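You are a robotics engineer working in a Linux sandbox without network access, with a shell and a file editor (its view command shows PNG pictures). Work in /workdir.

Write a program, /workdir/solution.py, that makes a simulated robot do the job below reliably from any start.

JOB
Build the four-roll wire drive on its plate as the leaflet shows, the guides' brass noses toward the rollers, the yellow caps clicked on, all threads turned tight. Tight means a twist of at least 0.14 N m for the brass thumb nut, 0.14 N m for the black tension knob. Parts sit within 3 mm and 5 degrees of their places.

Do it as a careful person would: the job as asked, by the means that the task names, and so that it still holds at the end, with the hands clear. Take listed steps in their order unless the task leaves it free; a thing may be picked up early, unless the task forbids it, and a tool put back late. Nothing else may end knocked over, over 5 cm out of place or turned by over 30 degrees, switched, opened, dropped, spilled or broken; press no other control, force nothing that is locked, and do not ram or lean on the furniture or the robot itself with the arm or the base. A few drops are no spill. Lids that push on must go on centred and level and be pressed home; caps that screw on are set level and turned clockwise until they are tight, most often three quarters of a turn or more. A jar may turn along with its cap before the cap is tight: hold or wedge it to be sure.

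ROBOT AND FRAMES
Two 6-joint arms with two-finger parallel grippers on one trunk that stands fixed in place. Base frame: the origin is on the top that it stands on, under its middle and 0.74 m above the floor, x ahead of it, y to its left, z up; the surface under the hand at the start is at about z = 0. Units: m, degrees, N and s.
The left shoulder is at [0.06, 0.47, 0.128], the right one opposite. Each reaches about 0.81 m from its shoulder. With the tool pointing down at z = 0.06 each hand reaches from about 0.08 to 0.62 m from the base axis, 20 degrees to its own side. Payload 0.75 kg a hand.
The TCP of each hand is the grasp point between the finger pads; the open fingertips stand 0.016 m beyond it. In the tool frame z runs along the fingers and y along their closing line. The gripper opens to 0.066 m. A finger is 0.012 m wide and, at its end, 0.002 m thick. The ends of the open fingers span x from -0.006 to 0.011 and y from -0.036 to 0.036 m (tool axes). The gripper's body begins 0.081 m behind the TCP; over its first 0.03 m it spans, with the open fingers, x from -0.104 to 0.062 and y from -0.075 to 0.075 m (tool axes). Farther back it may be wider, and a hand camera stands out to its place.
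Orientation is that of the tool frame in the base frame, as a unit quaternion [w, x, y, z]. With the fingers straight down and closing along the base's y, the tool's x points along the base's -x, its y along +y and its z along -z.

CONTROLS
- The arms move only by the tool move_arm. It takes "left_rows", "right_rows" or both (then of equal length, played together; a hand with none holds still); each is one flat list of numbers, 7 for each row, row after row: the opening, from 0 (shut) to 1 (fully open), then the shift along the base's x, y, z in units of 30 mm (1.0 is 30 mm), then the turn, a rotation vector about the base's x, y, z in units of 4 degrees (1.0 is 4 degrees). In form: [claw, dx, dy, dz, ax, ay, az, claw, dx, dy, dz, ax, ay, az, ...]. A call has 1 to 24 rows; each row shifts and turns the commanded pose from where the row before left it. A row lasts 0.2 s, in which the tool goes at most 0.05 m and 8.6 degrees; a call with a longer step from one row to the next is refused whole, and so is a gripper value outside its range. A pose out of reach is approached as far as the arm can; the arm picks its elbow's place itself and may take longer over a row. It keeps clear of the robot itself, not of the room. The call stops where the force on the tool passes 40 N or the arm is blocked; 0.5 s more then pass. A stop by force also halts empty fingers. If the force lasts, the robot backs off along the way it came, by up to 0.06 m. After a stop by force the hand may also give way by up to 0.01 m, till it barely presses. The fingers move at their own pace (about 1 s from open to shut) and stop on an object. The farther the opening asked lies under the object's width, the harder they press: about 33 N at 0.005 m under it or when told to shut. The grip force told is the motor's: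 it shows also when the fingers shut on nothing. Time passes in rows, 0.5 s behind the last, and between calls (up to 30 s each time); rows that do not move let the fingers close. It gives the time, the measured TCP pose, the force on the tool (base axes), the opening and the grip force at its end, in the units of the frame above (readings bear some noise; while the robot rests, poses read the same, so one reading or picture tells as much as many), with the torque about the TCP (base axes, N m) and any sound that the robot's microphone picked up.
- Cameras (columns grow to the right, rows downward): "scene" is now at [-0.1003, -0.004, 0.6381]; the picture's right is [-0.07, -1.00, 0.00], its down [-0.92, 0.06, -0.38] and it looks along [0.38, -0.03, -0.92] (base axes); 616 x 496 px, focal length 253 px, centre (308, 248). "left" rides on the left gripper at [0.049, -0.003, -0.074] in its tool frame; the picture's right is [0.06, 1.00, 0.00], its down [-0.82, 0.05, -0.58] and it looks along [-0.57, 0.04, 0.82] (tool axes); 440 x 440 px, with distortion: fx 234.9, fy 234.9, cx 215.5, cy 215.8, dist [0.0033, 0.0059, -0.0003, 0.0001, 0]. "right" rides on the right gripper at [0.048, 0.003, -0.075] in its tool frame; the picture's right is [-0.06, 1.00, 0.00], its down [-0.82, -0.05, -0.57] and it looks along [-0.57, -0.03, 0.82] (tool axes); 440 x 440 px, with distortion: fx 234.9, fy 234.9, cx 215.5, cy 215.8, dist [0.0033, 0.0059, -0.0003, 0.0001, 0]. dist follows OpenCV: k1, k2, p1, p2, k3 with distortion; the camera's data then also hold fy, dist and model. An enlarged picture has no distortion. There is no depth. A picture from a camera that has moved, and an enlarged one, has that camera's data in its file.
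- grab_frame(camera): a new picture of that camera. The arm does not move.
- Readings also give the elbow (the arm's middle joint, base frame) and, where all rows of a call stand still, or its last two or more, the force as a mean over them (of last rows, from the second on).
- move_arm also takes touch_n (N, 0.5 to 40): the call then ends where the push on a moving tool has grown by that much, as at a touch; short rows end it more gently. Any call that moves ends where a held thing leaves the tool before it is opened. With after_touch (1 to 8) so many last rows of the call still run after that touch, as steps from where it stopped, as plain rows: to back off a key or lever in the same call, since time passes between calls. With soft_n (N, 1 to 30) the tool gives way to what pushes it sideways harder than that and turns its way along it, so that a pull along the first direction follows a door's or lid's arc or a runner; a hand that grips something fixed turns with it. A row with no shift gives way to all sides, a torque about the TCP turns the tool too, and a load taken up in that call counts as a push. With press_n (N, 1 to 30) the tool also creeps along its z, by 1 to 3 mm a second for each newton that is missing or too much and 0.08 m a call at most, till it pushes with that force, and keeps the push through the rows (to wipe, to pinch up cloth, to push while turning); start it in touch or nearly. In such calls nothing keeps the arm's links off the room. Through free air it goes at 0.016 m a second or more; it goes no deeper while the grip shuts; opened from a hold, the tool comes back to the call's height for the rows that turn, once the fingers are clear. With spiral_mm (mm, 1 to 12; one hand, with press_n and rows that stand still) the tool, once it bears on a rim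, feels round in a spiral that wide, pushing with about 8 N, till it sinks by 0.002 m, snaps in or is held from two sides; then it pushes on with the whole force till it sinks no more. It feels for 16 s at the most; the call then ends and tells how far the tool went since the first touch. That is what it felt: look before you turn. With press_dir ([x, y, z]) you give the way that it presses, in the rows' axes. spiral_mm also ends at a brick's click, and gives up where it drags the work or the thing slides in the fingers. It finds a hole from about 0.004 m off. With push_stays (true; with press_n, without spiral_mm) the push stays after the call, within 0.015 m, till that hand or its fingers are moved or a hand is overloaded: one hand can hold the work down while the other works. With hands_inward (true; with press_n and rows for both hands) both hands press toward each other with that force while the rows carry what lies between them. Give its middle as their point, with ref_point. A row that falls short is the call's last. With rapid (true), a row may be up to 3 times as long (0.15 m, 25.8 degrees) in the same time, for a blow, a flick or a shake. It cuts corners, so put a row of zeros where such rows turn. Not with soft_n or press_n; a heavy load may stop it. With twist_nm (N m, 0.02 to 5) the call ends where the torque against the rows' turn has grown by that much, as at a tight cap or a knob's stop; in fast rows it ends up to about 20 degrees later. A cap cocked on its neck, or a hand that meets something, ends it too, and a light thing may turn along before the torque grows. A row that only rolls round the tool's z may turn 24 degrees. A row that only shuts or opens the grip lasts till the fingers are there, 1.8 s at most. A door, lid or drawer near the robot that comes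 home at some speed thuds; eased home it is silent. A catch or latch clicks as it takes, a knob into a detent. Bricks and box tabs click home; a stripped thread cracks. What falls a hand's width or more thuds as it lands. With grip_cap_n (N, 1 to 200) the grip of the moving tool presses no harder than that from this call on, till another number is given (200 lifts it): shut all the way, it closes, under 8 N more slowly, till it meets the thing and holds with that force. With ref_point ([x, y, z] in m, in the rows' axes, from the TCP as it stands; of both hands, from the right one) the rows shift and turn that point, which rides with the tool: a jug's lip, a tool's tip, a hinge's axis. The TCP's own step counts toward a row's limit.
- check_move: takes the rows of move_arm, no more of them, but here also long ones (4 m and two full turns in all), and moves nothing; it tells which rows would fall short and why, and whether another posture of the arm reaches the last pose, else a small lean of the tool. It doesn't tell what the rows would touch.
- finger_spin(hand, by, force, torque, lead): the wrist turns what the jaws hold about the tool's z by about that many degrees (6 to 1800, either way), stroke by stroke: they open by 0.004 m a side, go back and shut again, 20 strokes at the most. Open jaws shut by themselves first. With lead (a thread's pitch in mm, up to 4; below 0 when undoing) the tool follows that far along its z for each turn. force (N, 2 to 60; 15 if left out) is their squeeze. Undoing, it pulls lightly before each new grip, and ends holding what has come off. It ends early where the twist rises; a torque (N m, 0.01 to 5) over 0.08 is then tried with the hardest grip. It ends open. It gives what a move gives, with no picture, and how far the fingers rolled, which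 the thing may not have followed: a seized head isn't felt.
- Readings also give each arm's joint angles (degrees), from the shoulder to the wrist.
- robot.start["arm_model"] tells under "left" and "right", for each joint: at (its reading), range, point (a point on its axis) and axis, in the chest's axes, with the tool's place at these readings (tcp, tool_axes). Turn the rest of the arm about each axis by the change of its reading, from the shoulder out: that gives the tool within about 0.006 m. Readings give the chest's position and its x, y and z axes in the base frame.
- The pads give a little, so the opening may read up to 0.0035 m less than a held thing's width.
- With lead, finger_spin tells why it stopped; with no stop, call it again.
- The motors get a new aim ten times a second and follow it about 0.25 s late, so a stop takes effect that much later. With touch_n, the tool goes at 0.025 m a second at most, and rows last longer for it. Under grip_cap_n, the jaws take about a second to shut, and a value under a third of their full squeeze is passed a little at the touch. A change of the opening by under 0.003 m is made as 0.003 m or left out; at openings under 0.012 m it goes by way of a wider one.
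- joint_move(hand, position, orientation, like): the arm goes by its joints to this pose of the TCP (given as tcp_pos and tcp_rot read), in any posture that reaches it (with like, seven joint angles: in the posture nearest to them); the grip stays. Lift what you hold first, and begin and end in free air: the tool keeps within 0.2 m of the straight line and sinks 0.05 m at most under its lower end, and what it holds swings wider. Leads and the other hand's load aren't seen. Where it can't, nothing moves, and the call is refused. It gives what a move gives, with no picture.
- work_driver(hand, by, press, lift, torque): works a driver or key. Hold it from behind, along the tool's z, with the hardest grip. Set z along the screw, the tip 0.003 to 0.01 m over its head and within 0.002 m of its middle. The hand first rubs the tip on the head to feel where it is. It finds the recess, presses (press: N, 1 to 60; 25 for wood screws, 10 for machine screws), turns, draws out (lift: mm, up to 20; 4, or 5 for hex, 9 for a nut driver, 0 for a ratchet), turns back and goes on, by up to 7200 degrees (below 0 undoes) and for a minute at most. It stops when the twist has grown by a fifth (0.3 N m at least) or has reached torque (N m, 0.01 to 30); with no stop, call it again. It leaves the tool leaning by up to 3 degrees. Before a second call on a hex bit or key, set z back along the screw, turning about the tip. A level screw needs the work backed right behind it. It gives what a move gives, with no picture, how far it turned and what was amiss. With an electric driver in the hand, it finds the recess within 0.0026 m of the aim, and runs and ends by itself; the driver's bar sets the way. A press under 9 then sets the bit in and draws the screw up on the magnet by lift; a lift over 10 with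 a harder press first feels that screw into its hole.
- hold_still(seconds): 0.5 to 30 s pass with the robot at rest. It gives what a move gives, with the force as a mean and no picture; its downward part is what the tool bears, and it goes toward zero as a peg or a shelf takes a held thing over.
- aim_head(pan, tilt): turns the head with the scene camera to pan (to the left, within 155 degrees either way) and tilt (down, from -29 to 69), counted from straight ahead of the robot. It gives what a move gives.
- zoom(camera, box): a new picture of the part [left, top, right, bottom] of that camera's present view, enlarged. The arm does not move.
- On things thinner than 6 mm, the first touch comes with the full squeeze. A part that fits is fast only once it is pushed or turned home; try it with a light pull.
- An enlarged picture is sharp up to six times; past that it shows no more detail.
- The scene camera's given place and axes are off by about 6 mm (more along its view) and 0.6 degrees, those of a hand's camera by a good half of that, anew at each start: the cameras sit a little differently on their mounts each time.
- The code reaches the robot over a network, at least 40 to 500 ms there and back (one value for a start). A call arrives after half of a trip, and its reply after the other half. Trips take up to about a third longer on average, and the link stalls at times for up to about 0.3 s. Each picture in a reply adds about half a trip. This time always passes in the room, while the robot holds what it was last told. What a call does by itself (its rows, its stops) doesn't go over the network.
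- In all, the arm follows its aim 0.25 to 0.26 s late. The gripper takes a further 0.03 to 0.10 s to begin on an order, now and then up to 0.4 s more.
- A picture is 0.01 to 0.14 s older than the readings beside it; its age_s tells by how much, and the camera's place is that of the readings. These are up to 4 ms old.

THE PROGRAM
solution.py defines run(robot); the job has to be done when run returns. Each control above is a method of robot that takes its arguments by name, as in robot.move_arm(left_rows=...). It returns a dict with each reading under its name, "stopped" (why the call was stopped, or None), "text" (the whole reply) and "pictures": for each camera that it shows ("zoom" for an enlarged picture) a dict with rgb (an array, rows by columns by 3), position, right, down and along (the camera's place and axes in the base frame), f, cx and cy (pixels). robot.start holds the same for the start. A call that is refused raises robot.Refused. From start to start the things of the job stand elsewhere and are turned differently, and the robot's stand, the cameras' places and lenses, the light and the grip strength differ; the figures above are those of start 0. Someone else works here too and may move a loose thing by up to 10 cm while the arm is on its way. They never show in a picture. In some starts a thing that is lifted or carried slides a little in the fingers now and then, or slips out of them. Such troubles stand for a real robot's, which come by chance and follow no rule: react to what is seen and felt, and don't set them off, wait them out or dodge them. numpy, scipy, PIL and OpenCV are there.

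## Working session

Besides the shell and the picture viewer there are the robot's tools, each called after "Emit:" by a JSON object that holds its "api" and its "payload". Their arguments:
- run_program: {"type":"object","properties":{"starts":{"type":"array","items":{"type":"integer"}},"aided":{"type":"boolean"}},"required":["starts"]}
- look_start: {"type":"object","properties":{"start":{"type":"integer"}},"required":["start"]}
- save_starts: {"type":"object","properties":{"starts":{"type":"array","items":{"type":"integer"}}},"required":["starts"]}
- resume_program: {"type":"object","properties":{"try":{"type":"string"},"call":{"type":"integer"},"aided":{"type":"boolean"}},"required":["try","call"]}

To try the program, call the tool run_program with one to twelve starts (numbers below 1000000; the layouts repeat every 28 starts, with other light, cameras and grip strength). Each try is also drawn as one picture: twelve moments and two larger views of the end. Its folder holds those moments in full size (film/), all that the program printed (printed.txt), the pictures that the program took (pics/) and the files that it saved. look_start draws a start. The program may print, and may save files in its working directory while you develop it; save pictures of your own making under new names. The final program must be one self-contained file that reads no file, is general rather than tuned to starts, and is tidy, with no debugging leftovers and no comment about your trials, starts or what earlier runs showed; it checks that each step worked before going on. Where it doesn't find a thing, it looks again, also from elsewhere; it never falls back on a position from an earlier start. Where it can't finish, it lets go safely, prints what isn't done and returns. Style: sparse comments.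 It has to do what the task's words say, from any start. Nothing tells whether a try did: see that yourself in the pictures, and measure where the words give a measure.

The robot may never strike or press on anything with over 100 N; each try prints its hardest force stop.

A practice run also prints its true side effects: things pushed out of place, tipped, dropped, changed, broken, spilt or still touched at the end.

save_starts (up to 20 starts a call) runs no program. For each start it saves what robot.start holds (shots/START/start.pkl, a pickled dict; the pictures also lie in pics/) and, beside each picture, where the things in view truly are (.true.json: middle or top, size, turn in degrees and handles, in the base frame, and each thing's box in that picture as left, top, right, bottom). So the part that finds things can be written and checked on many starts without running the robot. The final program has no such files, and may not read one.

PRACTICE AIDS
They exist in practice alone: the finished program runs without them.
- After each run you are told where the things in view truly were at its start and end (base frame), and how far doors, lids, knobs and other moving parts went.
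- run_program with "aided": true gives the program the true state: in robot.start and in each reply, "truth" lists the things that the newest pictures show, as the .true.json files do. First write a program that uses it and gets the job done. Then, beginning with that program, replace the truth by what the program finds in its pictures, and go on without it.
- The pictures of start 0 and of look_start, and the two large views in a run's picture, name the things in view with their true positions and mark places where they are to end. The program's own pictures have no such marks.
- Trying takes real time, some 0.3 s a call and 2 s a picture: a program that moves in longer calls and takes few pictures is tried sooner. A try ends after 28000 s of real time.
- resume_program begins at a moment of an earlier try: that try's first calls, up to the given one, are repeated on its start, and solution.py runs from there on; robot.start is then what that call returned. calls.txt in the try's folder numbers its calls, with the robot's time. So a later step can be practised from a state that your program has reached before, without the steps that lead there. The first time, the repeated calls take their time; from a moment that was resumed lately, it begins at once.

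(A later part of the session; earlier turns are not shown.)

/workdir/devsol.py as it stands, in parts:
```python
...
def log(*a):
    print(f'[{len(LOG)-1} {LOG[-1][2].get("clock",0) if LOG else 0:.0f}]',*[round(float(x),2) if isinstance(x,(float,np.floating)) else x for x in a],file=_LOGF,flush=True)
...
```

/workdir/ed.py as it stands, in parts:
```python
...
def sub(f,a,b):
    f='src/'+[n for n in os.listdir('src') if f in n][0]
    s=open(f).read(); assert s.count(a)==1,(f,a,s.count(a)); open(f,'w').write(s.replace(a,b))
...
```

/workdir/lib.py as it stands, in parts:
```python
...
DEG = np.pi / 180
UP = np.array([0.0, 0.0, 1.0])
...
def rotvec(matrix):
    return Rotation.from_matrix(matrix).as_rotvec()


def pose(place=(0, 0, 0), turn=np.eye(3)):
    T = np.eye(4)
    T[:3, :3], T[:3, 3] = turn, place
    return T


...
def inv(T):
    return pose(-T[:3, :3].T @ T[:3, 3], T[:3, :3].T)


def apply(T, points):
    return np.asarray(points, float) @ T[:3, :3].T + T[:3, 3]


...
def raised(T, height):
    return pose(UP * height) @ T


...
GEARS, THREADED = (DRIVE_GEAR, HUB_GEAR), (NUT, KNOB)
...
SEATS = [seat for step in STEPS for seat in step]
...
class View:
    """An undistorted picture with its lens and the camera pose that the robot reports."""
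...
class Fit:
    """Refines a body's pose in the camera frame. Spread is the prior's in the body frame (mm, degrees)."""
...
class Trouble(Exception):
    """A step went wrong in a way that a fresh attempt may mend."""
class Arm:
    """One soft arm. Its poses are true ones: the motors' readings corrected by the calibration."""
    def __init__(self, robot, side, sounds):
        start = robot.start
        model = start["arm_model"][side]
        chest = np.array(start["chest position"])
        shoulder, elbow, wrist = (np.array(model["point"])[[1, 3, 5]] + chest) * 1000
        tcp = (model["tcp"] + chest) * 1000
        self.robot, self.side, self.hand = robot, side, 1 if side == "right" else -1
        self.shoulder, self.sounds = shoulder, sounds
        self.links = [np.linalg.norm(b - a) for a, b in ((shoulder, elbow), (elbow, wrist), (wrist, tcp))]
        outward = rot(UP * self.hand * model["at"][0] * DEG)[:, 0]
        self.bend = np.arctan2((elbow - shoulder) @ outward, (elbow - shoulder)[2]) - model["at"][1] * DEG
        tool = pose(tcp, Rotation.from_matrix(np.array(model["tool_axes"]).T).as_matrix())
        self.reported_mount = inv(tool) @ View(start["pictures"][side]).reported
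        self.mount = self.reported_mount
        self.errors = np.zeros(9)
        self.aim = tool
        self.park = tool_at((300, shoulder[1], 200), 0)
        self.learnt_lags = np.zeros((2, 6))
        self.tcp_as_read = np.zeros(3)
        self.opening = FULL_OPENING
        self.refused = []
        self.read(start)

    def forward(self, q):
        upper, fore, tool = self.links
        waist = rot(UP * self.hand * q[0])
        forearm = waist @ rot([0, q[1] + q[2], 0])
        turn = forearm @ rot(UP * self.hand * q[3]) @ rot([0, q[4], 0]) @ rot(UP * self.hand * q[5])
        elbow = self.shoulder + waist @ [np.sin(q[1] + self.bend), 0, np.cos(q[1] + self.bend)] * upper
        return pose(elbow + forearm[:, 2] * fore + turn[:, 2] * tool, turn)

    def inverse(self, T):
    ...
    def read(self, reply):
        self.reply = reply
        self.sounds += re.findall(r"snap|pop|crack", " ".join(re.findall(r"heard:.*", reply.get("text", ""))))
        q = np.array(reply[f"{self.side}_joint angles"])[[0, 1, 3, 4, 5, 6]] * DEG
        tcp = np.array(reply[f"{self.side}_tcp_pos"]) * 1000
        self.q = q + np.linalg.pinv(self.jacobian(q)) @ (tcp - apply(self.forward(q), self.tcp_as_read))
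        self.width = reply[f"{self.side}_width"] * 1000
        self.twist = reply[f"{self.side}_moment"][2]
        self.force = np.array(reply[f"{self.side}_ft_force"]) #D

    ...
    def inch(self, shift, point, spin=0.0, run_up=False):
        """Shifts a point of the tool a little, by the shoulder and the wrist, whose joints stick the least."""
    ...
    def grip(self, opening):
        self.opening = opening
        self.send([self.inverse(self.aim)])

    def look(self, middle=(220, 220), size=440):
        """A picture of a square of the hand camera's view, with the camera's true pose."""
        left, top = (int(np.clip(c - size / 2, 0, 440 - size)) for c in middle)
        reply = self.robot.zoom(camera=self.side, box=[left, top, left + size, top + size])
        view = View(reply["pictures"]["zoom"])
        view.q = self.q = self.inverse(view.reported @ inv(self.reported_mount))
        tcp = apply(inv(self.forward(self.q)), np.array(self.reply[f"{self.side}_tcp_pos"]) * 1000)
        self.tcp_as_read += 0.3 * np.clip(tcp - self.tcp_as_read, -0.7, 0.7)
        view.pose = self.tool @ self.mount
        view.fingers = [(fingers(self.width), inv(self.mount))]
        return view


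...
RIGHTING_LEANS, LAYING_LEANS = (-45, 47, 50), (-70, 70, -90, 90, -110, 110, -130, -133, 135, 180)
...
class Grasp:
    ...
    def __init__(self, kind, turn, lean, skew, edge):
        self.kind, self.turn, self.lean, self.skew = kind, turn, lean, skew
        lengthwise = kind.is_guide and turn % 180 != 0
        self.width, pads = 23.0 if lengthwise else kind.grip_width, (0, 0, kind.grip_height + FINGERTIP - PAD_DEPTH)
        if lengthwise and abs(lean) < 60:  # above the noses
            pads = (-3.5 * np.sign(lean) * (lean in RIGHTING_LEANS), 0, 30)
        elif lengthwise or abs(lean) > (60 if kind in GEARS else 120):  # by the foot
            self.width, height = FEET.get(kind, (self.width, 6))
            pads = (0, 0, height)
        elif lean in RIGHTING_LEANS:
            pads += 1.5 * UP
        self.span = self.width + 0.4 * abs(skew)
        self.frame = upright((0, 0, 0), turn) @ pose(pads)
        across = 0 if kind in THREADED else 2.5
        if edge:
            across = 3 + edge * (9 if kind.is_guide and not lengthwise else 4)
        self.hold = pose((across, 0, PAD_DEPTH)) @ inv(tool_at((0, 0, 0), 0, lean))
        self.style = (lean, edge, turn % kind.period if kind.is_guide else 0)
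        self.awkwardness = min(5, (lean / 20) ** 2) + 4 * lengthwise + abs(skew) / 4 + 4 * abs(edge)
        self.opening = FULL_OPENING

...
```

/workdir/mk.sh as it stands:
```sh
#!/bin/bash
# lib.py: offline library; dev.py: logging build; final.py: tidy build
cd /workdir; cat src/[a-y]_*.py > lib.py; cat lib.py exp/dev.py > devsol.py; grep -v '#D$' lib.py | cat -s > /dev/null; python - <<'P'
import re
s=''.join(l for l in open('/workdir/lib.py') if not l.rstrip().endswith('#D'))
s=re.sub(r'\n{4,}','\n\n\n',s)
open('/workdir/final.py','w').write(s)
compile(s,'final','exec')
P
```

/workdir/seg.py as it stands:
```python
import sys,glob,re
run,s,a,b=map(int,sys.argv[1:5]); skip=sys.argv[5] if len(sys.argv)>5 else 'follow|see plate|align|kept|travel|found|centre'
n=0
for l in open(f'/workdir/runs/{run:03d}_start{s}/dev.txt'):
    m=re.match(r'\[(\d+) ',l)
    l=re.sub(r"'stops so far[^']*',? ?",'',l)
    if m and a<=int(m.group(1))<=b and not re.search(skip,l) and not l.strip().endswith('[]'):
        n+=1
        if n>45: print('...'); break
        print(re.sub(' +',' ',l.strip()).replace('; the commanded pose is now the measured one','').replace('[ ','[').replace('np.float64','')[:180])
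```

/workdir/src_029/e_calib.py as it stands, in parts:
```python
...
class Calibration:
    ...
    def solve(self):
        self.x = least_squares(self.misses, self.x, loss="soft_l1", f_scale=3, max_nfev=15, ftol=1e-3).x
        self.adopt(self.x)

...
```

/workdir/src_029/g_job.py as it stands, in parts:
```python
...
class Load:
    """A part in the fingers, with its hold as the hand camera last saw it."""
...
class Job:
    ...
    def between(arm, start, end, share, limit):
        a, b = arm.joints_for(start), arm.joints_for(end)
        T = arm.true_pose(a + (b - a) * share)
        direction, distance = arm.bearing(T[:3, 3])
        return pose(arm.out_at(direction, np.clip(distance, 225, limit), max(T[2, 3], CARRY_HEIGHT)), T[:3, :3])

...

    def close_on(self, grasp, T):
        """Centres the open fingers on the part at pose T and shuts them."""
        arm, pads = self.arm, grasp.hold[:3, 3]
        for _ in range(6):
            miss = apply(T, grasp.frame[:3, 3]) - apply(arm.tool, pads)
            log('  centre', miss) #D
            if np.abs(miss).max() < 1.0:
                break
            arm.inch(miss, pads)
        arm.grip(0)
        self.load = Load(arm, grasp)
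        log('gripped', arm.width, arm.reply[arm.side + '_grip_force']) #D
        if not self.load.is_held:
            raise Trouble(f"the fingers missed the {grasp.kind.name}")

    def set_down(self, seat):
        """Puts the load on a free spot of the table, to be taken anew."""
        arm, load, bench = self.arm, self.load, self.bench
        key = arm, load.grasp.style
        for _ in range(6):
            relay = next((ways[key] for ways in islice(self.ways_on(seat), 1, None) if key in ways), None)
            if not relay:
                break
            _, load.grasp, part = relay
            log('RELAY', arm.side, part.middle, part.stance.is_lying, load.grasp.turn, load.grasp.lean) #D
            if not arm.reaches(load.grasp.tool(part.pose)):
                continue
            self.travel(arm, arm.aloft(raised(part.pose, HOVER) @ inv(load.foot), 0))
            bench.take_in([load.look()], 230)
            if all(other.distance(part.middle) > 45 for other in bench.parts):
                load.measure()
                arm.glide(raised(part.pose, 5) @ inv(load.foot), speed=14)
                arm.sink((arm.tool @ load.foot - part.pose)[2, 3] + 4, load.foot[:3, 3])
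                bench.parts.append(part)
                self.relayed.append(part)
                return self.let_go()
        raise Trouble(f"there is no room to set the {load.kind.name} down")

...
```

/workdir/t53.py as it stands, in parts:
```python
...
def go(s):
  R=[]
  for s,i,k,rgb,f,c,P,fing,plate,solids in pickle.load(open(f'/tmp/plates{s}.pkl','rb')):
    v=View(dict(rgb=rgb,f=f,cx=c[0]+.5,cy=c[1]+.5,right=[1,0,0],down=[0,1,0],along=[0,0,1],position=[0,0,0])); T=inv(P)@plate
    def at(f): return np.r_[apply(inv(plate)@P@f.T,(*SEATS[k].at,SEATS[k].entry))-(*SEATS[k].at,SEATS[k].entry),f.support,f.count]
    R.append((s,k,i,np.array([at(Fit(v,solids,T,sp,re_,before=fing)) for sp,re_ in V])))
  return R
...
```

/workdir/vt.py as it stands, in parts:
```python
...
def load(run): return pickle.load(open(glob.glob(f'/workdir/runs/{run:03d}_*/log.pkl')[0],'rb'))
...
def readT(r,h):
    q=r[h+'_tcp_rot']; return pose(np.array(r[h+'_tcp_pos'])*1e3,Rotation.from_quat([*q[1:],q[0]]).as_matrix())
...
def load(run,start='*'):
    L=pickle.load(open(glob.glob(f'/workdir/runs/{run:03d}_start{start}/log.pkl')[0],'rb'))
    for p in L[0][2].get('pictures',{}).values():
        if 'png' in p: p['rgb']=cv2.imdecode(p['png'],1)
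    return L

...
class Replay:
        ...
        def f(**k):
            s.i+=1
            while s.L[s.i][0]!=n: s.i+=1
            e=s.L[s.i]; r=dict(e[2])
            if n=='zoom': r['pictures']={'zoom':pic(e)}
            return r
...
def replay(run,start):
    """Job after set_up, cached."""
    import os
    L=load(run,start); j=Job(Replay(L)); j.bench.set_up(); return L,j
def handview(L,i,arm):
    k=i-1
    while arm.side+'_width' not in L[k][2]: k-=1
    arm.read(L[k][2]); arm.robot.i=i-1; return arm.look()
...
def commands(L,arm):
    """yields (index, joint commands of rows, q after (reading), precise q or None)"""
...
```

```bash
cd /workdir && cat > t54.py <<'P'
import re,glob,numpy as np,sys
from collections import defaultdict
np.set_printoptions(suppress=True,precision=2,linewidth=200)
R=defaultdict(list)
def nums(s): return [float(x) for x in re.findall(r'-?\d+\.?\d*(?:e-?\d+)?',s)]
for d in sorted(sum((glob.glob(f'runs/{r}_*') for r in sys.argv[1:]),[])):
    st=None
    for l in open(d+'/dev.txt'):
        b=re.sub(r'^\[.*?\]\s*','',l)
        if b.startswith('plan'): name=b[5:].split(' (')[0]; side=1 if ') left' in b else -1; P=nums(b); st=None
        elif b.startswith('at part'): A=nums(b); st='at'
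        elif b.startswith('centre'): C=nums(b)
        elif b.startswith('gripped') and st: st='g'
        elif b.startswith('hold') and not b.startswith('hold kept') and st=='g':
            H=nums(b); st=None
            if abs(P[2])<2: R[name].append((A[4],C[2],H[5],P[4],np.hypot(P[0]-60,P[1]-470*side),A[0]))
for k,v in R.items():
    v=np.array(v); efit=v[:,1]-v[:,2]; e0=efit-v[:,0]
    print(f'{k:24s} n={len(v)} dz {v[:,0].mean():.2f}±{v[:,0].std():.2f} hold {v[:,2].mean():.2f}±{v[:,2].std():.2f}  err(fit) {efit.mean():.2f}±{efit.std():.2f} err(z=0) {e0.mean():.2f}±{e0.std():.2f} half {(efit+e0).std()/2:.2f} max {abs(efit).max():.1f} {abs(e0).max():.1f}')
v=np.concatenate([np.array(v) for v in R.values()]); efit=v[:,1]-v[:,2]; e0=efit-v[:,0]
for lo,hi in ((0,170),(170,220),(220,300),(300,400),(400,500),(500,800)):
    m=(v[:,4]>lo)&(v[:,4]<=hi); print(lo,hi,m.sum(),f'fit {efit[m].mean():.2f}±{efit[m].std():.2f} z0 {e0[m].mean():.2f}±{e0[m].std():.2f}')
v=np.array(R['black hub gear']); efit=v[:,1]-v[:,2]; e0=efit-v[:,0]
for ln in (-30,-20,-10,0,10,20,30):
    m=v[:,3]==ln
    if m.any(): print(ln,m.sum(),f'fit {efit[m].mean():.2f}±{efit[m].std():.2f} z0 {e0[m].mean():.2f}±{e0[m].std():.2f}')
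P
python t54.py 027 030 031
```

```text
cream drive gear         n=19 dz -1.08±0.43 hold 1.44±1.32  err(fit) -1.56±1.32 err(z=0) -0.49±1.08 half 1.19 max 3.7 2.2
black hub gear           n=81 dz 0.76±0.84 hold -1.06±1.00  err(fit) 0.99±1.14 err(z=0) 0.23±1.25 half 1.12 max 7.8 6.9
red feed roller          n=40 dz 0.03±0.81 hold -0.19±0.82  err(fit) 0.11±0.77 err(z=0) 0.08±1.05 half 0.83 max 4.0 3.5
green pressure roller    n=37 dz 0.32±0.84 hold -0.42±0.55  err(fit) 0.16±0.32 err(z=0) -0.16±0.93 half 0.55 max 0.7 2.3
white middle guide       n=20 dz 0.79±0.84 hold 0.01±1.30  err(fit) -0.07±1.02 err(z=0) -0.87±1.14 half 0.99 max 2.9 2.9
blue inlet guide         n=19 dz 0.65±0.60 hold -0.11±0.50  err(fit) 0.22±0.44 err(z=0) -0.43±0.66 half 0.48 max 1.2 1.4
orange outlet guide      n=21 dz 0.02±0.67 hold 0.20±0.93  err(fit) -0.09±0.83 err(z=0) -0.11±0.89 half 0.80 max 2.3 2.0
yellow axle cap          n=37 dz -0.66±0.56 hold 0.99±0.76  err(fit) -0.94±0.48 err(z=0) -0.28±0.83 half 0.61 max 1.7 1.7
brass thumb nut          n=40 dz -0.59±0.68 hold 0.15±0.72  err(fit) -0.18±0.70 err(z=0) 0.41±0.90 half 0.73 max 3.9 3.5
black tension knob       n=34 dz 0.01±0.58 hold 0.43±0.87  err(fit) -0.54±0.73 err(z=0) -0.55±1.02 half 0.84 max 1.6 2.4
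0 170 10 fit -0.10±0.94 z0 -0.20±1.37
170 220 30 fit 0.06±0.65 z0 -0.11±0.52
220 300 70 fit 0.01±1.04 z0 -0.25±0.90
300 400 103 fit -0.11±1.02 z0 -0.10±0.94
400 500 85 fit 0.14±0.95 z0 -0.05±1.06
500 800 50 fit -0.03±1.66 z0 0.06±1.68
-20 1 fit -0.21±0.00 z0 1.47±0.00
-10 7 fit -0.65±0.77 z0 -0.79±1.46
0 58 fit 1.14±1.12 z0 0.22±1.21
10 10 fit 1.28±0.64 z0 0.71±1.03
20 4 fit 1.12±0.55 z0 0.80±0.79
30 1 fit 1.28±0.00 z0 -0.43±0.00
```

```bash
cd /workdir && cp lib.py lib031.py && cat > t55.py <<'P'
from vt import *
import sys
run,s,side,a,b=sys.argv[1:6]
L=load(int(run),int(s)); arm=Arm(Replay(L),side,[])
for i,C,q,p in commands(L,arm):
    if int(a)<=i<=int(b) and p is not None:
        r=L[i][2]; j=np.array(r[side+'_joint angles'])[[0,1,3,4,5,6]]
        t=arm.inverse(readT(r,side))/DEG
        print(i,'cmd',C[-2]/DEG,'look',p/DEG,'j-look',j-p/DEG,'tcp in look',apply(inv(arm.forward(p)),np.array(r[side+'_tcp_pos'])*1e3),'age',L[i+1][2]['pictures']['zoom'].get('age_s'))
P
python t55.py 31 43 left 560 660 | cut -c1-260
```

```text
562 cmd [ 69.83  18.87  85.55   3.43  64.11 -20.35] look [ 69.85  21.28  85.67   3.42  64.4  -20.55] j-look [ 0.05 -0.28  0.53  0.08 -0.3  -0.05] tcp in look [ 1.09 -1.08 -0.27] age 0.03
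565 cmd [ 93.1  -19.04 144.24   3.56  74.59  11.87] look [ 92.38 -18.61 143.68   3.25  74.71  11.48] j-look [ 0.32 -0.29  0.22  0.15 -0.01  0.22] tcp in look [ 1.04 -1.05  0.63] age 0.026
568 cmd [ 93.65 -12.29 147.69   4.31  64.33  11.97] look [ 93.02 -12.25 147.27   3.91  64.55  11.96] j-look [ 0.28 -0.25  0.33  0.19 -0.05  0.14] tcp in look [ 1.62 -0.85  0.59] age 0.032
574 cmd [ 93.72 -19.7  143.01   3.7   74.67  13.43] look [ 93.03 -18.79 143.45   3.39  74.71  12.76] j-look [ 0.27 -0.31  0.25  0.11 -0.01  0.24] tcp in look [ 1.3  -1.04  0.36] age 0.028
577 cmd [ 62.6    1.54 118.24  13.77  40.85 145.48] look [ 63.06   2.07 118.09  13.53  40.9  146.09] j-look [-0.36 -0.07  0.11  0.07  0.3  -0.49] tcp in look [-1.88 -1.25 -0.6 ] age 0.028
580 cmd [ 62.93   2.26 117.8   13.32  40.79 145.75] look [ 63.08   2.79 118.1   12.95  40.8  146.32] j-look [-0.38 -0.09 -0.    0.25 -0.   -0.52] tcp in look [-0.72 -1.65 -0.52] age 0.038
582 cmd [ 62.93   1.66 117.8   13.55  40.78 145.75] look [ 63.08   2.78 118.04  12.98  41.13 146.27] j-look [-0.38 -0.08  0.06  0.22  0.07 -0.47] tcp in look [-1.04 -1.46 -0.56] age 0.02
584 cmd [ 62.93   2.42 117.8   13.51  40.75 145.75] look [ 63.1    2.76 118.13  13.04  40.93 146.18] j-look [-0.3  -0.06  0.07  0.26  0.17 -0.48] tcp in look [-0.74 -1.54 -0.71] age 0.025
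586 cmd [ 62.93   2.45 117.8   13.48  40.53 145.75] look [ 63.14   2.85 118.13  13.01  40.62 146.39] j-look [-0.34 -0.05  0.07  0.09  0.18 -0.59] tcp in look [-1.74 -1.82 -0.51] age 0.044
588 cmd [ 62.93   3.92 117.8   13.33  40.69 145.75] look [ 63.2    4.28 118.11  13.03  40.38 146.35] j-look [-0.3  -0.08  0.09  0.27  0.12 -0.55] tcp in look [-1.26 -1.47 -0.64] age 0.039Traceback (most recent call last):
  File "/workdir/t55.py", line 9, in <module>
    print(i,'cmd',C[-2]/DEG,'look',p/DEG,'j-look',j-p/DEG,'tcp in look',apply(inv(arm.forward(p)),np.array(r[side+'_tcp_pos'])*1e3),'age',L[i+1][2]['pictures']['zoom'].get('age_s'))
                  ~^^^^
IndexError: index -2 is out of bounds for axis 0 with size 1
```

```bash
cd /workdir && sed -i 's/C\[-2\]/C[-2:][0]/' t55.py && python t55.py 31 43 left 600 660 | cut -c1-230; echo; python t55.py 31 43 left 1250 1277 | cut -c1-230;  python t55.py 31 43 right 1250 1277 | cut -c1-230
```

```text
601 cmd [  9.88 -16.39 147.74  -0.95  48.27 113.86] look [ 10.11 -16.53 148.08  -0.97  48.23 114.4 ] j-look [-0.51  0.23 -0.28 -0.03  0.07 -0.5 ] tcp in look [-1.36 -1.54 -0.19] age 0.026
605 cmd [  9.21 -23.19 142.72  -0.58  58.85 113.25] look [ 10.08 -22.88 144.04  -0.73  58.62 114.16] j-look [-0.48  0.28 -0.24  0.03 -0.02 -0.46] tcp in look [-1.   -1.53  0.13] age 0.045
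608 cmd [ 74.73  40.87  50.51  -0.34  83.91 -14.85] look [ 74.55  43.01  50.01  -0.54  84.41 -14.56] j-look [ 0.05 -0.61  1.09  0.04 -0.51  0.06] tcp in look [ 1.52 -1.32 -0.11] age 0.023
611 cmd [ 74.33  42.82  50.11  -1.64  84.09 -15.37] look [ 74.51  44.01  49.69  -1.51  84.89 -15.08] j-look [ 0.09 -0.51  1.01  0.11 -0.49  0.08] tcp in look [ 1.62 -1.38  0.06] age 0.025
613 cmd [ 74.33  42.26  50.11  -1.47  84.45 -15.04] look [ 74.48  44.02  49.64  -1.5   84.95 -15.11] j-look [ 0.02 -0.52  1.06  0.1  -0.55  0.01] tcp in look [ 1.58 -1.46 -0.06] age 0.029
615 cmd [ 74.33  42.26  50.11  -1.16  84.51 -15.04] look [ 74.47  44.03  49.61  -1.51  84.92 -15.1 ] j-look [ 0.03 -0.53  1.09  0.11 -0.52 -0.  ] tcp in look [ 1.64 -1.31 -0.02] age 0.044
617 cmd [ 74.33  42.26  50.11  -1.12  84.57 -15.04] look [ 74.48  44.08  49.44  -1.47  85.2  -15.08] j-look [ 0.02 -0.58  1.16  0.07 -0.6  -0.02] tcp in look [ 1.96 -0.92 -0.04] age 0.05
619 cmd [ 74.33  42.26  50.11  -1.06  84.72 -15.04] look [ 74.46  44.07  49.47  -1.45  85.1  -15.05] j-look [ 0.04 -0.57  1.13  0.05 -0.5   0.05] tcp in look [ 1.85 -0.95 -0.07] age 0.032
621 cmd [ 74.33  42.26  50.11  -1.01  84.74 -15.04] look [ 74.43  43.96  49.63  -1.29  85.46 -15.06] j-look [ 0.07 -0.46  0.97  0.09 -0.46  0.06] tcp in look [ 1.3  -1.15 -0.09] age 0.047
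623 cmd [ 74.33  42.26  50.11  -1.2   84.63 -15.04] look [ 74.42  44.    49.54  -1.31  85.19 -15.08] j-look [ 0.08 -0.5   0.96  0.11 -0.49 -0.02] tcp in look [ 1.59 -1.18 -0.22] age 0.051
625 cmd [ 74.33  42.26  50.11  -1.2   84.71 -15.04] look [ 74.41  44.    49.56  -1.31  85.06 -15.07] j-look [ 0.09 -0.5   1.04  0.11 -0.46 -0.03] tcp in look [ 1.52 -1.11 -0.24] age 0.031
627 cmd [ 74.33  42.26  50.11  -0.94  84.74 -15.04] look [ 74.38  43.99  49.73  -1.38  85.37 -15.13] j-look [ 0.02 -0.49  0.97  0.08 -0.47  0.03] tcp in look [ 1.42 -1.24  0.07] age 0.046
629 cmd [ 74.33  42.26  50.11  -0.88  84.6  -15.04] look [ 74.38  43.99  49.69  -1.22  85.13 -15.12] j-look [ 0.02 -0.49  1.01  0.12 -0.43  0.02] tcp in look [ 1.43 -1.14  0.03] age 0.052
634 cmd [ 73.77  40.78  50.74   0.1   83.84 -15.8 ] look [ 74.14  43.39  50.27  -0.4   83.98 -15.21] j-look [ 0.06 -0.49  0.93  0.1  -0.48  0.01] tcp in look [ 1.33 -1.   -0.06] age 0.043
637 cmd [ 74.16  41.37  50.38  -0.61  84.29 -15.46] look [ 74.11  43.35  50.04  -0.64  84.82 -15.52] j-look [ 0.09 -0.55  1.06  0.04 -0.52  0.02] tcp in look [ 1.36 -1.26 -0.2 ] age 0.043
639 cmd [ 74.16  41.37  50.38  -0.2   84.39 -15.46] look [ 74.12  43.38  49.92  -0.52  84.72 -15.51] j-look [ 0.08 -0.58  1.08  0.02 -0.52  0.01] tcp in look [ 1.43 -1.2   0.08] age 0.025
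641 cmd [ 74.16  41.37  50.38  -0.4   84.52 -15.46] look [ 74.12  43.34  49.96  -0.52  84.71 -15.51] j-look [ 0.08 -0.54  1.04  0.02 -0.51  0.01] tcp in look [ 1.45 -1.19 -0.01] age 0.029
643 cmd [ 74.16  41.37  50.38  -0.4   84.54 -15.46] look [ 74.11  43.3   50.07  -0.57  85.06 -15.51] j-look [ 0.09 -0.6   1.03  0.07 -0.66  0.01] tcp in look [ 1.01 -1.21 -0.17] age 0.022
645 cmd [ 74.16  41.37  50.38  -0.16  84.5  -15.46] look [ 74.1   43.29  50.    -0.51  85.11 -15.51] j-look [ 0.1  -0.59  1.    0.11 -0.51  0.01] tcp in look [ 1.55 -1.25 -0.35] age 0.038
647 cmd [ 74.16  41.37  50.38  -0.36  84.54 -15.46] look [ 74.1   43.25  49.96  -0.48  85.15 -15.54] j-look [ 0.   -0.55  1.04  0.08 -0.55  0.04] tcp in look [ 1.43 -1.12 -0.1 ] age 0.031
649 cmd [ 74.16  42.89  50.38  -0.36  84.57 -15.46] look [ 74.09  43.96  49.82  -0.54  85.46 -15.54] j-look [ 0.01 -0.56  1.08  0.04 -0.56  0.04] tcp in look [ 1.63 -1.18 -0.04] age 0.035
651 cmd [ 74.16  42.25  50.38  -0.36  84.63 -15.46] look [ 74.09  43.89  49.94  -0.54  85.01 -15.53] j-look [ 0.01 -0.49  1.06  0.04 -0.51  0.03] tcp in look [ 1.21 -1.44  0.08] age 0.049
653 cmd [ 74.16  42.25  50.38  -0.36  84.56 -15.46] look [ 74.09  43.9   49.93  -0.54  85.03 -15.53] j-look [ 0.01 -0.5   1.07  0.04 -0.53  0.03] tcp in look [ 1.3  -1.33  0.07] age 0.043
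655 cmd [ 74.16  42.25  50.38  -0.36  84.58 -15.46] look [ 74.09  43.9   49.93  -0.54  85.03 -15.53] j-look [ 0.01 -0.5   1.07  0.04 -0.53  0.03] tcp in look [ 1.3  -1.33  0.07] age 0.027
660 cmd [49.69 24.3  85.49 -0.79 68.    5.22] look [49.79 24.72 85.49 -0.77 68.07  5.57] j-look [ 0.01 -0.12  0.31  0.07 -0.07 -0.07] tcp in look [1.07 0.05 0.17] age 0.049

1251 cmd [ 71.44 -33.57 149.19  -0.62  63.03  -3.12] look [ 71.16 -32.98 149.84  -0.83  63.14  -2.9 ] j-look [ 0.14 -0.42  0.26  0.03 -0.04  0.1 ] tcp in look [ 0.83 -0.36 -0.04] age 0.035
1253 cmd [60.73 13.03 92.86 -0.89 72.12  2.13] look [60.96 13.36 92.93 -0.93 72.36  1.78] j-look [ 0.04 -0.26  0.37  0.03 -0.16  0.02] tcp in look [ 1.38 -0.5   0.04] age 0.021
1256 cmd [60.99 13.8  92.49 -1.04 72.29  1.84] look [60.98 14.32 92.85 -0.99 72.56  1.78] j-look [ 0.02 -0.22  0.45  0.09 -0.16  0.02] tcp in look [ 1.51 -0.4  -0.05] age 0.046
1258 cmd [60.99 13.33 92.49 -0.89 72.25  1.84] look [60.97 14.33 92.82 -0.98 72.55  1.77] j-look [ 0.03 -0.23  0.38  0.08 -0.15  0.03] tcp in look [ 1.51 -0.3  -0.12] age 0.03
1260 cmd [60.99 13.33 92.49 -0.89 72.25  1.84] look [60.96 14.33 92.79 -0.98 72.55  1.77] j-look [ 0.04 -0.23  0.41  0.08 -0.15  0.03] tcp in look [ 1.51 -0.43 -0.1 ] age 0.047
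1262 cmd [60.99 13.33 92.49 -0.89 72.26  1.84] look [60.97 14.33 92.76 -0.98 72.54  1.77] j-look [ 0.03 -0.23  0.44  0.08 -0.14  0.03] tcp in look [ 1.5  -0.34 -0.08] age 0.031
1264 cmd [60.99 13.33 92.49 -0.89 72.28  1.84] look [60.96 14.34 92.73 -0.97 72.54  1.76] j-look [ 0.04 -0.24  0.37  0.07 -0.14 -0.06] tcp in look [ 1.53 -0.33 -0.06] age 0.048
1266 cmd [60.99 13.33 92.49 -0.89 72.31  1.84] look [60.95 14.32 92.71 -0.98 72.55  1.76] j-look [ 0.05 -0.22  0.39  0.08 -0.15 -0.06] tcp in look [ 1.23 -0.55  0.07] age 0.052
1268 cmd [60.99 13.33 92.49 -0.89 72.33  1.84] look [60.95 14.32 92.7  -0.98 72.47  1.76] j-look [ 0.05 -0.22  0.4   0.08 -0.17 -0.06] tcp in look [ 1.22 -0.51  0.15] age 0.042
1270 cmd [60.99 13.33 92.49 -0.89 72.35  1.84] look [60.92 14.36 92.67 -0.86 72.76  1.72] j-look [ 0.08 -0.26  0.43  0.06 -0.16 -0.02] tcp in look [ 1.52 -0.8   0.28] age 0.034
1272 cmd [60.99 13.33 92.49 -1.04 72.32  1.84] look [60.96 14.34 92.71 -1.04 72.59  1.78] j-look [ 0.04 -0.24  0.39  0.04 -0.09 -0.08] tcp in look [ 1.36 -0.39  0.13] age 0.053
1274 cmd [60.99 13.33 92.49 -0.89 72.31  1.84] look [60.96 14.34 92.68 -1.05 72.68  1.78] j-look [ 0.04 -0.24  0.32  0.05 -0.18 -0.08] tcp in look [ 1.28 -0.4   0.08] age 0.046
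```

```bash
cd /workdir && cat src/e_calib.py; cat > t56.py <<'P'
from vt import *
import sys
for run,s in ((31,43),(30,21),(31,24),(31,26),(31,27)):
  L=load(run,s)
  for side in ('left','right'):
    arm=Arm(Replay(L),side,[]); D=[]
    for i,C,q,p in commands(L,arm):
        if p is None: continue
        r=L[i][2]; j=np.array(r[side+'_joint angles'])[[0,1,3,4,5,6]]*DEG
        D.append((arm.forward(p),readT(r,side),arm.forward(j)))
    D=np.array(D); A=np.concatenate([np.c_[np.eye(3),T[:3,:3]] for T in D[:,0]])
    o=[]
    for n,a,b in (('tcp-look',1,0),('fk-look',2,0),('fk-tcp',2,1)):
        y=(D[:,a]-D[:,b])[:,:3,3].ravel(); x=np.linalg.solve(A.T@A+0.5*np.eye(6),A.T@y); e=(y-A@x).reshape(-1,3)
        w=np.array([rotvec(u[:3,:3]@v[:3,:3].T)/DEG for u,v in zip(D[:,a],D[:,b])]).ravel(); z=np.linalg.solve(A.T@A+0.5*np.eye(6),A.T@w); f=(w-A@z).reshape(-1,3)
        print(s,side,len(D),n,x,'res',e.std(0),'| rot',z,'res',f.std(0))
P
python t56.py
```

```text
# ---------------------------------------------------------------- calibration

class Sighting:
    """A fitted pose in a hand camera's frame, weighted by the fit's and the readings' uncertainty."""

    def __init__(self, arm, view, fit):
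        R, t = fit.T[:3, :3], fit.T[:3, 3]
        carry = np.block([[R, np.cross(t, R.T).T], [np.zeros((3, 3)), R]])
        spread = carry @ np.linalg.inv(fit.information) @ carry.T + np.diag((UNITS * ([0.25] * 3 + [0.08] * 3)) ** 2)
        self.arm, self.q, self.T = arm, view.q, fit.T
        self.weight = np.linalg.cholesky(np.linalg.inv(spread)).T

    def miss(self, expected):
        return self.weight @ step_of(expected @ inv(self.T))


class Calibration:
    """Solves for the joints' errors, the cameras' mounts and the plate's place from what the hands saw."""

    ARM_SPREAD = np.array([2, 2, 2, 3, 3, 3, 0.15, 0.15, 0.3, 5, 5, 5, 0.35, 0.35, 0.35])
    PLATE_SPREAD = np.array([8, 8, 0.3, 0.8])

    def __init__(self, arms, plate):
        self.arms, self.plate, self.first_plate = arms, plate, plate
        self.of_fingers, self.of_plate = [], []
        self.x = np.zeros(34)

    def adopt(self, x):
        for arm, part in zip(self.arms, x[:30].reshape(2, 15)):
            arm.errors, arm.mount = part[:9], arm.reported_mount @ nudge(part[9:] * UNITS)
        self.plate = self.first_plate @ upright(x[30:33], x[33])

    def misses(self, x):
        self.adopt(x)
        return np.concatenate([x / np.r_[self.ARM_SPREAD, self.ARM_SPREAD, self.PLATE_SPREAD],
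                               *(s.miss(inv(s.arm.mount)) for s in self.of_fingers),
                               *(s.miss(inv(s.arm.true_pose(s.q) @ s.arm.mount) @ self.plate) for s in self.of_plate)])

    def solve(self):
        self.x = least_squares(self.misses, self.x, loss="soft_l1", f_scale=3, max_nfev=15, ftol=1e-3).x
        self.adopt(self.x)

    def see_fingers(self, arm, view):
        solids, T = view.fingers[0]
        start, _ = sweep(view, solids, [pose((0, 0, depth)) @ T for depth in (-8, -4, 0, 4, 8)], 36, 3)
        fit = Fit(view, solids, start, [5, 5, 5, 0.4, 0.4, 0.4], (8, 5, 3, 2, 2))
        log('fingers', arm.side, fit.support, fit.count, step_of(fit.T @ arm.reported_mount) / UNITS) #D
        if fit.support > 0.5 and fit.count > 40:
            self.of_fingers.append(Sighting(arm, view, fit))
            self.solve()
            return True
        return False


43 left 276 tcp-look [ 0.07  1.37  0.11  0.12 -1.27  0.12] res [0.18 0.23 0.18] | rot [ 0.    0.07 -0.05 -0.01 -0.07 -0.05] res [0.07 0.06 0.05]
43 left 276 fk-look [ 0.08  1.35 -0.06  0.24 -1.29  0.13] res [0.28 0.26 0.3 ] | rot [-0.01  0.08 -0.02 -0.01 -0.01  0.02] res [0.07 0.05 0.05]
43 left 276 fk-tcp [ 0.02 -0.03 -0.17  0.12 -0.02  0.01] res [0.26 0.21 0.3 ] | rot [-0.01  0.01  0.03 -0.    0.06  0.07] res [0.06 0.05 0.06]
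43 right 134 tcp-look [ 0.45 -0.67  0.49  0.71  0.81  0.49] res [0.17 0.23 0.19] | rot [-0.    0.06 -0.   -0.03 -0.05  0.01] res [0.07 0.05 0.05]
43 right 134 fk-look [ 0.4  -0.65  0.28  0.73  0.77  0.36] res [0.26 0.28 0.31] | rot [ 0.    0.06  0.02 -0.03  0.   -0.03] res [0.07 0.04 0.04]
43 right 134 fk-tcp [-0.06  0.02 -0.21  0.02 -0.05 -0.13] res [0.27 0.23 0.3 ] | rot [ 0.    0.01  0.02 -0.    0.05 -0.04] res [0.06 0.06 0.06]
21 left 130 tcp-look [ 0.53  0.74  0.09  0.57 -0.57  0.04] res [0.15 0.17 0.15] | rot [-0.05 -0.01  0.02 -0.06  0.01  0.02] res [0.05 0.05 0.06]
21 left 130 fk-look [ 0.39  0.8   0.03  0.56 -0.64  0.  ] res [0.22 0.24 0.32] | rot [-0.05 -0.01 -0.01 -0.05  0.05  0.05] res [0.05 0.04 0.04]
21 left 130 fk-tcp [-0.15  0.06 -0.06 -0.01 -0.06 -0.04] res [0.24 0.24 0.3 ] | rot [ 0.01 -0.   -0.03  0.    0.03  0.03] res [0.07 0.06 0.07]
21 right 92 tcp-look [ 0.23 -0.74  0.2   0.19  0.86  0.18] res [0.17 0.19 0.21] | rot [-0.07  0.    0.08 -0.07 -0.01  0.09] res [0.05 0.05 0.05]
21 right 92 fk-look [ 0.16 -0.72  0.    0.18  0.82 -0.05] res [0.28 0.25 0.33] | rot [-0.06 -0.02  0.09 -0.07  0.04  0.06] res [0.05 0.04 0.04]
21 right 92 fk-tcp [-0.07  0.02 -0.2  -0.01 -0.04 -0.23] res [0.3  0.21 0.32] | rot [ 0.01 -0.02  0.01  0.    0.05 -0.03] res [0.06 0.06 0.07]
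24 left 44 tcp-look [ 0.8  -0.55  0.1   0.61  0.74 -0.03] res [0.14 0.18 0.31] | rot [-0.06 -0.07 -0.06 -0.05  0.06 -0.04] res [0.07 0.05 0.04]
24 left 44 fk-look [ 0.89 -0.42  0.09  0.51  0.63  0.06] res [0.21 0.27 0.42] | rot [-0.03 -0.08 -0.04 -0.04  0.08 -0.  ] res [0.08 0.03 0.05]
24 left 44 fk-tcp [ 0.09  0.13 -0.01 -0.1  -0.11  0.09] res [0.21 0.22 0.25] | rot [ 0.03 -0.01  0.01  0.    0.03  0.04] res [0.08 0.05 0.06]
24 right 30 tcp-look [-0.47 -0.09  0.05 -0.77  0.52 -0.14] res [0.18 0.27 0.16] | rot [-0.09 -0.03  0.   -0.06  0.01 -0.05] res [0.08 0.07 0.04]
24 right 30 fk-look [-0.43 -0.19  0.14 -0.65  0.6   0.04] res [0.33 0.32 0.31] | rot [-0.07 -0.04  0.01 -0.05  0.09 -0.08] res [0.09 0.05 0.06]
24 right 30 fk-tcp [ 0.05 -0.1   0.09  0.12  0.08  0.18] res [0.3  0.19 0.31] | rot [ 0.02 -0.01  0.01  0.01  0.07 -0.03] res [0.05 0.07 0.05]
26 left 102 tcp-look [-0.7   0.7   0.24 -0.62 -0.63  0.18] res [0.17 0.19 0.22] | rot [-0.04 -0.01 -0.04 -0.06 -0.   -0.05] res [0.05 0.06 0.05]
26 left 102 fk-look [-0.71  0.74  0.17 -0.55 -0.59  0.25] res [0.29 0.23 0.4 ] | rot [-0.04  0.   -0.03 -0.07  0.05 -0.01] res [0.05 0.04 0.04]
26 left 102 fk-tcp [-0.01  0.04 -0.07  0.07  0.04  0.07] res [0.26 0.21 0.34] | rot [-0.    0.01  0.01 -0.01  0.06  0.04] res [0.05 0.06 0.06]
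26 right 123 tcp-look [ 0.65 -0.07  0.1   1.05  0.23  0.24] res [0.18 0.18 0.14] | rot [-0.05 -0.01  0.01 -0.05  0.02 -0.01] res [0.05 0.05 0.05]
26 right 123 fk-look [ 0.68 -0.03  0.09  1.14  0.21  0.41] res [0.25 0.24 0.28] | rot [-0.03  0.01 -0.02 -0.03  0.06 -0.08] res [0.05 0.04 0.04]
26 right 123 fk-tcp [ 0.03  0.04 -0.01  0.09 -0.02  0.18] res [0.28 0.23 0.29] | rot [ 0.02  0.02 -0.02  0.02  0.04 -0.06] res [0.06 0.06 0.06]
27 left 113 tcp-look [ 0.87 -0.71  0.03  1.09  0.66 -0.04] res [0.15 0.19 0.22] | rot [-0.04  0.05 -0.03 -0.03 -0.04 -0.02] res [0.05 0.05 0.05]
27 left 113 fk-look [ 0.88 -0.82 -0.01  1.21  0.68 -0.15] res [0.32 0.25 0.34] | rot [-0.02  0.04 -0.04 -0.01 -0.    0.03] res [0.05 0.04 0.04]
27 left 113 fk-tcp [ 0.02 -0.11 -0.04  0.11  0.02 -0.12] res [0.3  0.24 0.34] | rot [ 0.02 -0.01 -0.01  0.01  0.03  0.04] res [0.06 0.06 0.06]
27 right 94 tcp-look [-0.84 -0.12  0.09 -1.02  0.18 -0.04] res [0.15 0.18 0.16] | rot [-0.03  0.05  0.03 -0.03 -0.05  0.03] res [0.05 0.05 0.04]
27 right 94 fk-look [-0.8  -0.22  0.04 -0.96  0.24 -0.17] res [0.29 0.24 0.29] | rot [-0.02  0.03  0.02 -0.02  0.01 -0.03] res [0.05 0.05 0.04]
27 right 94 fk-tcp [ 0.04 -0.09 -0.05  0.06  0.06 -0.13] res [0.27 0.21 0.31] | rot [ 0.01 -0.01 -0.01  0.01  0.05 -0.06] res [0.06 0.06 0.05]
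```

```bash
cd /workdir && python - <<'P'
from ed import *
sub('arm',"        self.tcp_as_read = np.zeros(3)\n","        self.shift_equations = 0.04 * np.eye(6, 7)\n")
sub('arm',"""        self.refused = []
        self.read(start)
""","""        self.refused = []
        self.read(start)
        self.joints_behind(View(start["pictures"][side]))
""")
sub('arm',"(tcp - apply(self.forward(q), self.tcp_as_read))","(tcp - self.forward(q)[:3, 3])")
sub('arm','''        view.q = self.q = self.inverse(view.reported @ inv(self.reported_mount))
        tcp = apply(inv(self.forward(self.q)), np.array(self.reply[f"{self.side}_tcp_pos"]) * 1000)
        self.tcp_as_read += 0.3 * np.clip(tcp - self.tcp_as_read, -0.7, 0.7)
''','''        view.q = self.q = self.joints_behind(view)
''')
sub('arm','''    def look(self, middle''','''    def joints_behind(self, view):
        """The joints' readings by the camera's place, which is finer than the TCP's but shifted in base and tool frame."""
        tool = view.reported @ inv(self.reported_mount)
        shifts = np.c_[np.eye(3), tool[:3, :3]]
        self.shift_equations += shifts.T @ np.c_[shifts, np.array(self.reply[f"{self.side}_tcp_pos"]) * 1000 - tool[:3, 3]]
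        return self.inverse(pose(shifts @ np.linalg.solve(self.shift_equations[:, :6], self.shift_equations[:, 6])) @ tool)

    def look(self, middle''')
sub('grasp','''        elif lean in RIGHTING_LEANS:
            pads += 1.5 * UP
''','''        elif abs(lean) < 60:  # the lower corners of the fingertips keep their height
            pads += min(abs(lean) / 13, 1.8) * UP
''')
between('job','''    def close_on(self, grasp, T):''','''    def set_down(self, seat):''','''    def close_on(self, grasp, T):
        """Centres the open fingers on the part at pose T and shuts them; higher up again if they met a gear's rim."""
        arm, pads = self.arm, grasp.hold[:3, 3]
        for higher in (0, 3):
            for _ in range(6):
                miss = apply(raised(T, higher), grasp.frame[:3, 3]) - apply(arm.tool, pads)
                log('  centre', miss) #D
                if np.abs(miss).max() < 1.0:
                    break
                arm.inch(miss, pads)
            arm.grip(0)
            log('gripped', arm.width, arm.reply[arm.side + '_grip_force']) #D
            if higher or grasp.kind not in GEARS or arm.width < grasp.width + 8:
                break
            arm.grip(max(grasp.opening, arm.width + 6))
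        self.load = Load(arm, grasp)
        if not self.load.is_held:
            raise Trouble(f"the fingers missed the {grasp.kind.name}")

''')
P
cat ed.py; ./mk.sh; grep -n "def set_down" -B3 -A2 src/g_job.py; cat > t57.py <<'P'
from vt import *
import sys
from multiprocessing import Pool
def go(s):
  L,j=replay(30,s); b=j.bench; D={x[1]:x for x in pickle.load(open(f'/tmp/plates{s}.pkl','rb'))}; R=[]
  for i in range(j.robot.i+1,len(L)):
    if L[i][0]!='zoom' or L[i][1]['camera']=='scene': continue
    v=handview(L,i,b.arms[L[i][1]['camera']=='right'])
    if i not in D: continue
    s,i,k,rgb,f,c,P,fing,plate,solids=D[i]; p=(*SEATS[k].at,SEATS[k].entry); o=[]
    for P,plate in ((P,plate),(v.pose,b.plate)):
        f=Fit(v,solids,inv(P)@plate,[.7,.7,.4,.2,.2,.2],(8,5,3,2),before=fing); o.append(apply(inv(plate)@P@f.T,p)-p)
    R.append(o)
  R=np.array(R); return s,np.sqrt((R**2).mean(0)).ravel(),np.abs(R).max(0).ravel()
for r in Pool(2).map(go,(21,23,14,22)): print(*r)
P
python t57.py
```

```text
import os; os.chdir('/workdir')
def sub(f,a,b):
    f='src/'+[n for n in os.listdir('src') if f in n][0]
    s=open(f).read(); assert s.count(a)==1,(f,a,s.count(a)); open(f,'w').write(s.replace(a,b))
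def between(f,a,b,new):
    f='src/'+[n for n in os.listdir('src') if f in n][0]
    s=open(f).read(); assert s.count(a)==1,(f,a,s.count(a)); i=s.index(a); j=s.index(b,i) if b else len(s); open(f,'w').write(s[:i]+new+s[j:])
257-        if not self.load.is_held:
258-            raise Trouble(f"the fingers missed the {grasp.kind.name}")
259-
260:    def set_down(self, seat):
261-        """Puts the load on a free spot of the table, to be taken anew."""
262-        arm, load, bench = self.arm, self.load, self.bench
21 [0.84 1.03 0.18 0.47 0.45 0.15] [1.68 2.59 0.51 1.2  1.28 0.57]
23 [0.41 0.63 0.18 0.31 0.46 0.17] [1.12 1.34 0.65 0.89 0.96 0.55]
14 [0.4  0.44 0.18 0.38 0.5  0.22] [0.93 1.46 0.39 0.96 1.56 0.51]
22 [0.4  0.27 0.16 0.42 0.24 0.12] [1.02 0.67 0.41 0.97 0.65 0.29]
```

```bash
cd /workdir && python seg.py 31 43 455 476 'travel|found|follow|see plate' | cut -c1-170; echo ...;  python seg.py 31 43 497 515 'travel|found|follow|see plate' | cut -c1-170; echo; python seg.py 31 49 172 222 'travel|follow|see plate|bore|centre' | grep -v -E 'found (red|green|blue|white|orange|yellow|brass|black t)' | cut -c1-170 | head -50
```

```text
[455 0] align [0.26 -0.86] 3.44 0.08
[457 0] align [0.12 -2.04] 3.47 0.1
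[459 0] align [0.06 -0.63] 3.39 0.11
[460 1076] PUSH white middle guide (middle) [0.58 0.05 3.04 0.08 0.07 -0.1 ] [0.4 -2.3 0.2]
[461 0] hold kept 0.6 0.7
[462 0] ENTERED 10 [0.79 0.47 3.08 0.19 -0.3 -0.11] [0.4 -2.3 0.2]
[466 0] hold kept 0.59 0.7
[466 0] hold 1 0.71 247 [-1.66 -0.34 2.64 0.26 -0.53 -0.13] width 12.5
[467 0] PRESSED 3 0 [0.66 0.11 1.64 0.29 -0.23 -0.14] [-2. 4.4 -2.2]
[470 0] hold kept 0.7 0.71
[471 0] PRESSED 4 0 [0.88 0.07 1.7 0.5 -0.57 -0.08] [-0.2 2.3 0.5]
[474 0] hold kept 0.7 0.71
[475 0] PRESSED 7 0 [0.57 0.09 2.07 0.8 -0.84 0.07] [-1.5 5.2 -0.8]
[475 0] TROUBLE white middle guide (middle) the white middle guide (middle) did not go home
...
[498 0] align [0.3 -1.16] 4.36 -0.16
[499 1122] PUSH white middle guide (middle) [0.47 0.12 3.39 0.28 -0.45 0.19] [0. -1.8 -0.9]
[500 0] hold kept 0.7 0.71
[501 0] ENTERED 10 [0.92 0.48 3.52 0.36 -0.82 0.18] [0. -1.8 -0.9]
[505 0] hold kept 0.73 0.71
[506 0] PRESSED 3 0 [0.81 0.05 1.81 0.14 -0.76 -0.03] [-1.1 4.2 -2. ]
[509 0] hold kept 0.7 0.71
[510 0] PRESSED 4 0 [0.91 0.08 1.72 0.37 -1.1 0.07] [-0.2 1. 0.1]
[513 0] hold kept 0.7 0.71
[514 0] PRESSED 7 0 [0.52 -0.01 1.73 0.46 -1.36 0.07] [-0.2 1.4 1.5]
[514 0] TROUBLE white middle guide (middle) the white middle guide (middle) did not go home

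[178 415] plan black hub gear (rear right) right [97.78 -142.22 18.92] pick 180 50 12.0 38.0
[184 0] found black hub gear LYING [86.52 -140.78 -0.3 ] 39 0.69 [0.76 0.66 0. ]
[184 0] plan black hub gear (rear right) right [93.57 -135.17 21.13] pick 0 -90 12.0 52.0
[187 0] found black hub gear LYING [88.78 -135.63 -0.3 ] -115 0.68 [0.79 0.56 0. ]
[187 0] plan black hub gear (rear right) right [84.99 -143.8 21.14] pick 180 135 12.0 52.0
[189 0] found black hub gear LYING [84.7 -141.81 -0.88] 44 0.67 [0.71 0.69 0. ]
[189 0] plan black hub gear (rear right) right [92.64 -134.19 18.04] pick 180 50 12.0 38.0
[192 0] found black hub gear LYING [85.73 -141.1 0.72] 45 0.75 [0.79 0.78 0. ]
[192 0] plan black hub gear (rear right) right [92.09 -134.71 22.15] pick 0 -90 12.0 52.0
[195 0] found black hub gear LYING [87.57 -136.52 0.68] -104 0.66 [0.79 0.53 0. ]
[195 0] plan black hub gear (rear right) right [85.45 -145.27 22.11] pick 180 135 12.0 52.0
[197 0] found black hub gear LYING [90.54 -140.22 -0.1 ] -153 0.66 [0.82 0.44 0. ]
[197 0] plan black hub gear (rear right) right [82.5 -144.29 21.33] pick 180 135 12.0 52.0
[199 0] found black hub gear LYING [88.22 -140.42 -0.35] 179 0.65 [0.79 0.47 0. ]
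[199 0] plan black hub gear (rear right) right [79.21 -140.23 21.09] pick 180 110 12.0 52.0
[201 0] found black hub gear LYING [84.39 -141. -0.28] 44 0.78 [0.83 0.8 0. ]
[201 0] plan black hub gear (rear right) right [92.35 -133.41 18.64] pick 180 50 12.0 38.0
[204 0] found black hub gear LYING [85.78 -140.99 0.76] 45 0.73 [0.79 0.73 0. ]
[204 0] plan black hub gear (rear right) right [92.19 -134.65 22.2 ] pick 0 -90 12.0 52.0
[207 0] found black hub gear LYING [88.5 -135.94 -0.05] -111 0.67 [0.78 0.55 0. ]
[207 0] TROUBLE black hub gear (rear right) the hand did not get over the black hub gear
[209 653] plan black hub gear (rear right) right [85.25 -144.34 21.39] pick 180 135 12.0 52.0
[211 0] found black hub gear LYING [84.77 -141.8 -0.93] 44 0.69 [0.72 0.72 0. ]
[211 0] plan black hub gear (rear right) right [92.74 -134.22 17.99] pick 180 50 12.0 38.0
[214 0] found black hub gear LYING [85.13 -141.75 -0.38] 43 0.71 [0.72 0.8 0. ]
[214 0] plan black hub gear (rear right) right [93.15 -134.22 18.54] pick 180 50 12.0 38.0
[216 0] at part 0.64 0.86 [85.54 -141.48 -1.03] [0.41 0.27 -0.65]
[218 707] gripped 20.9 21.6
[219 709] RELAY right [90. 150. 10.9] False 120 50
```

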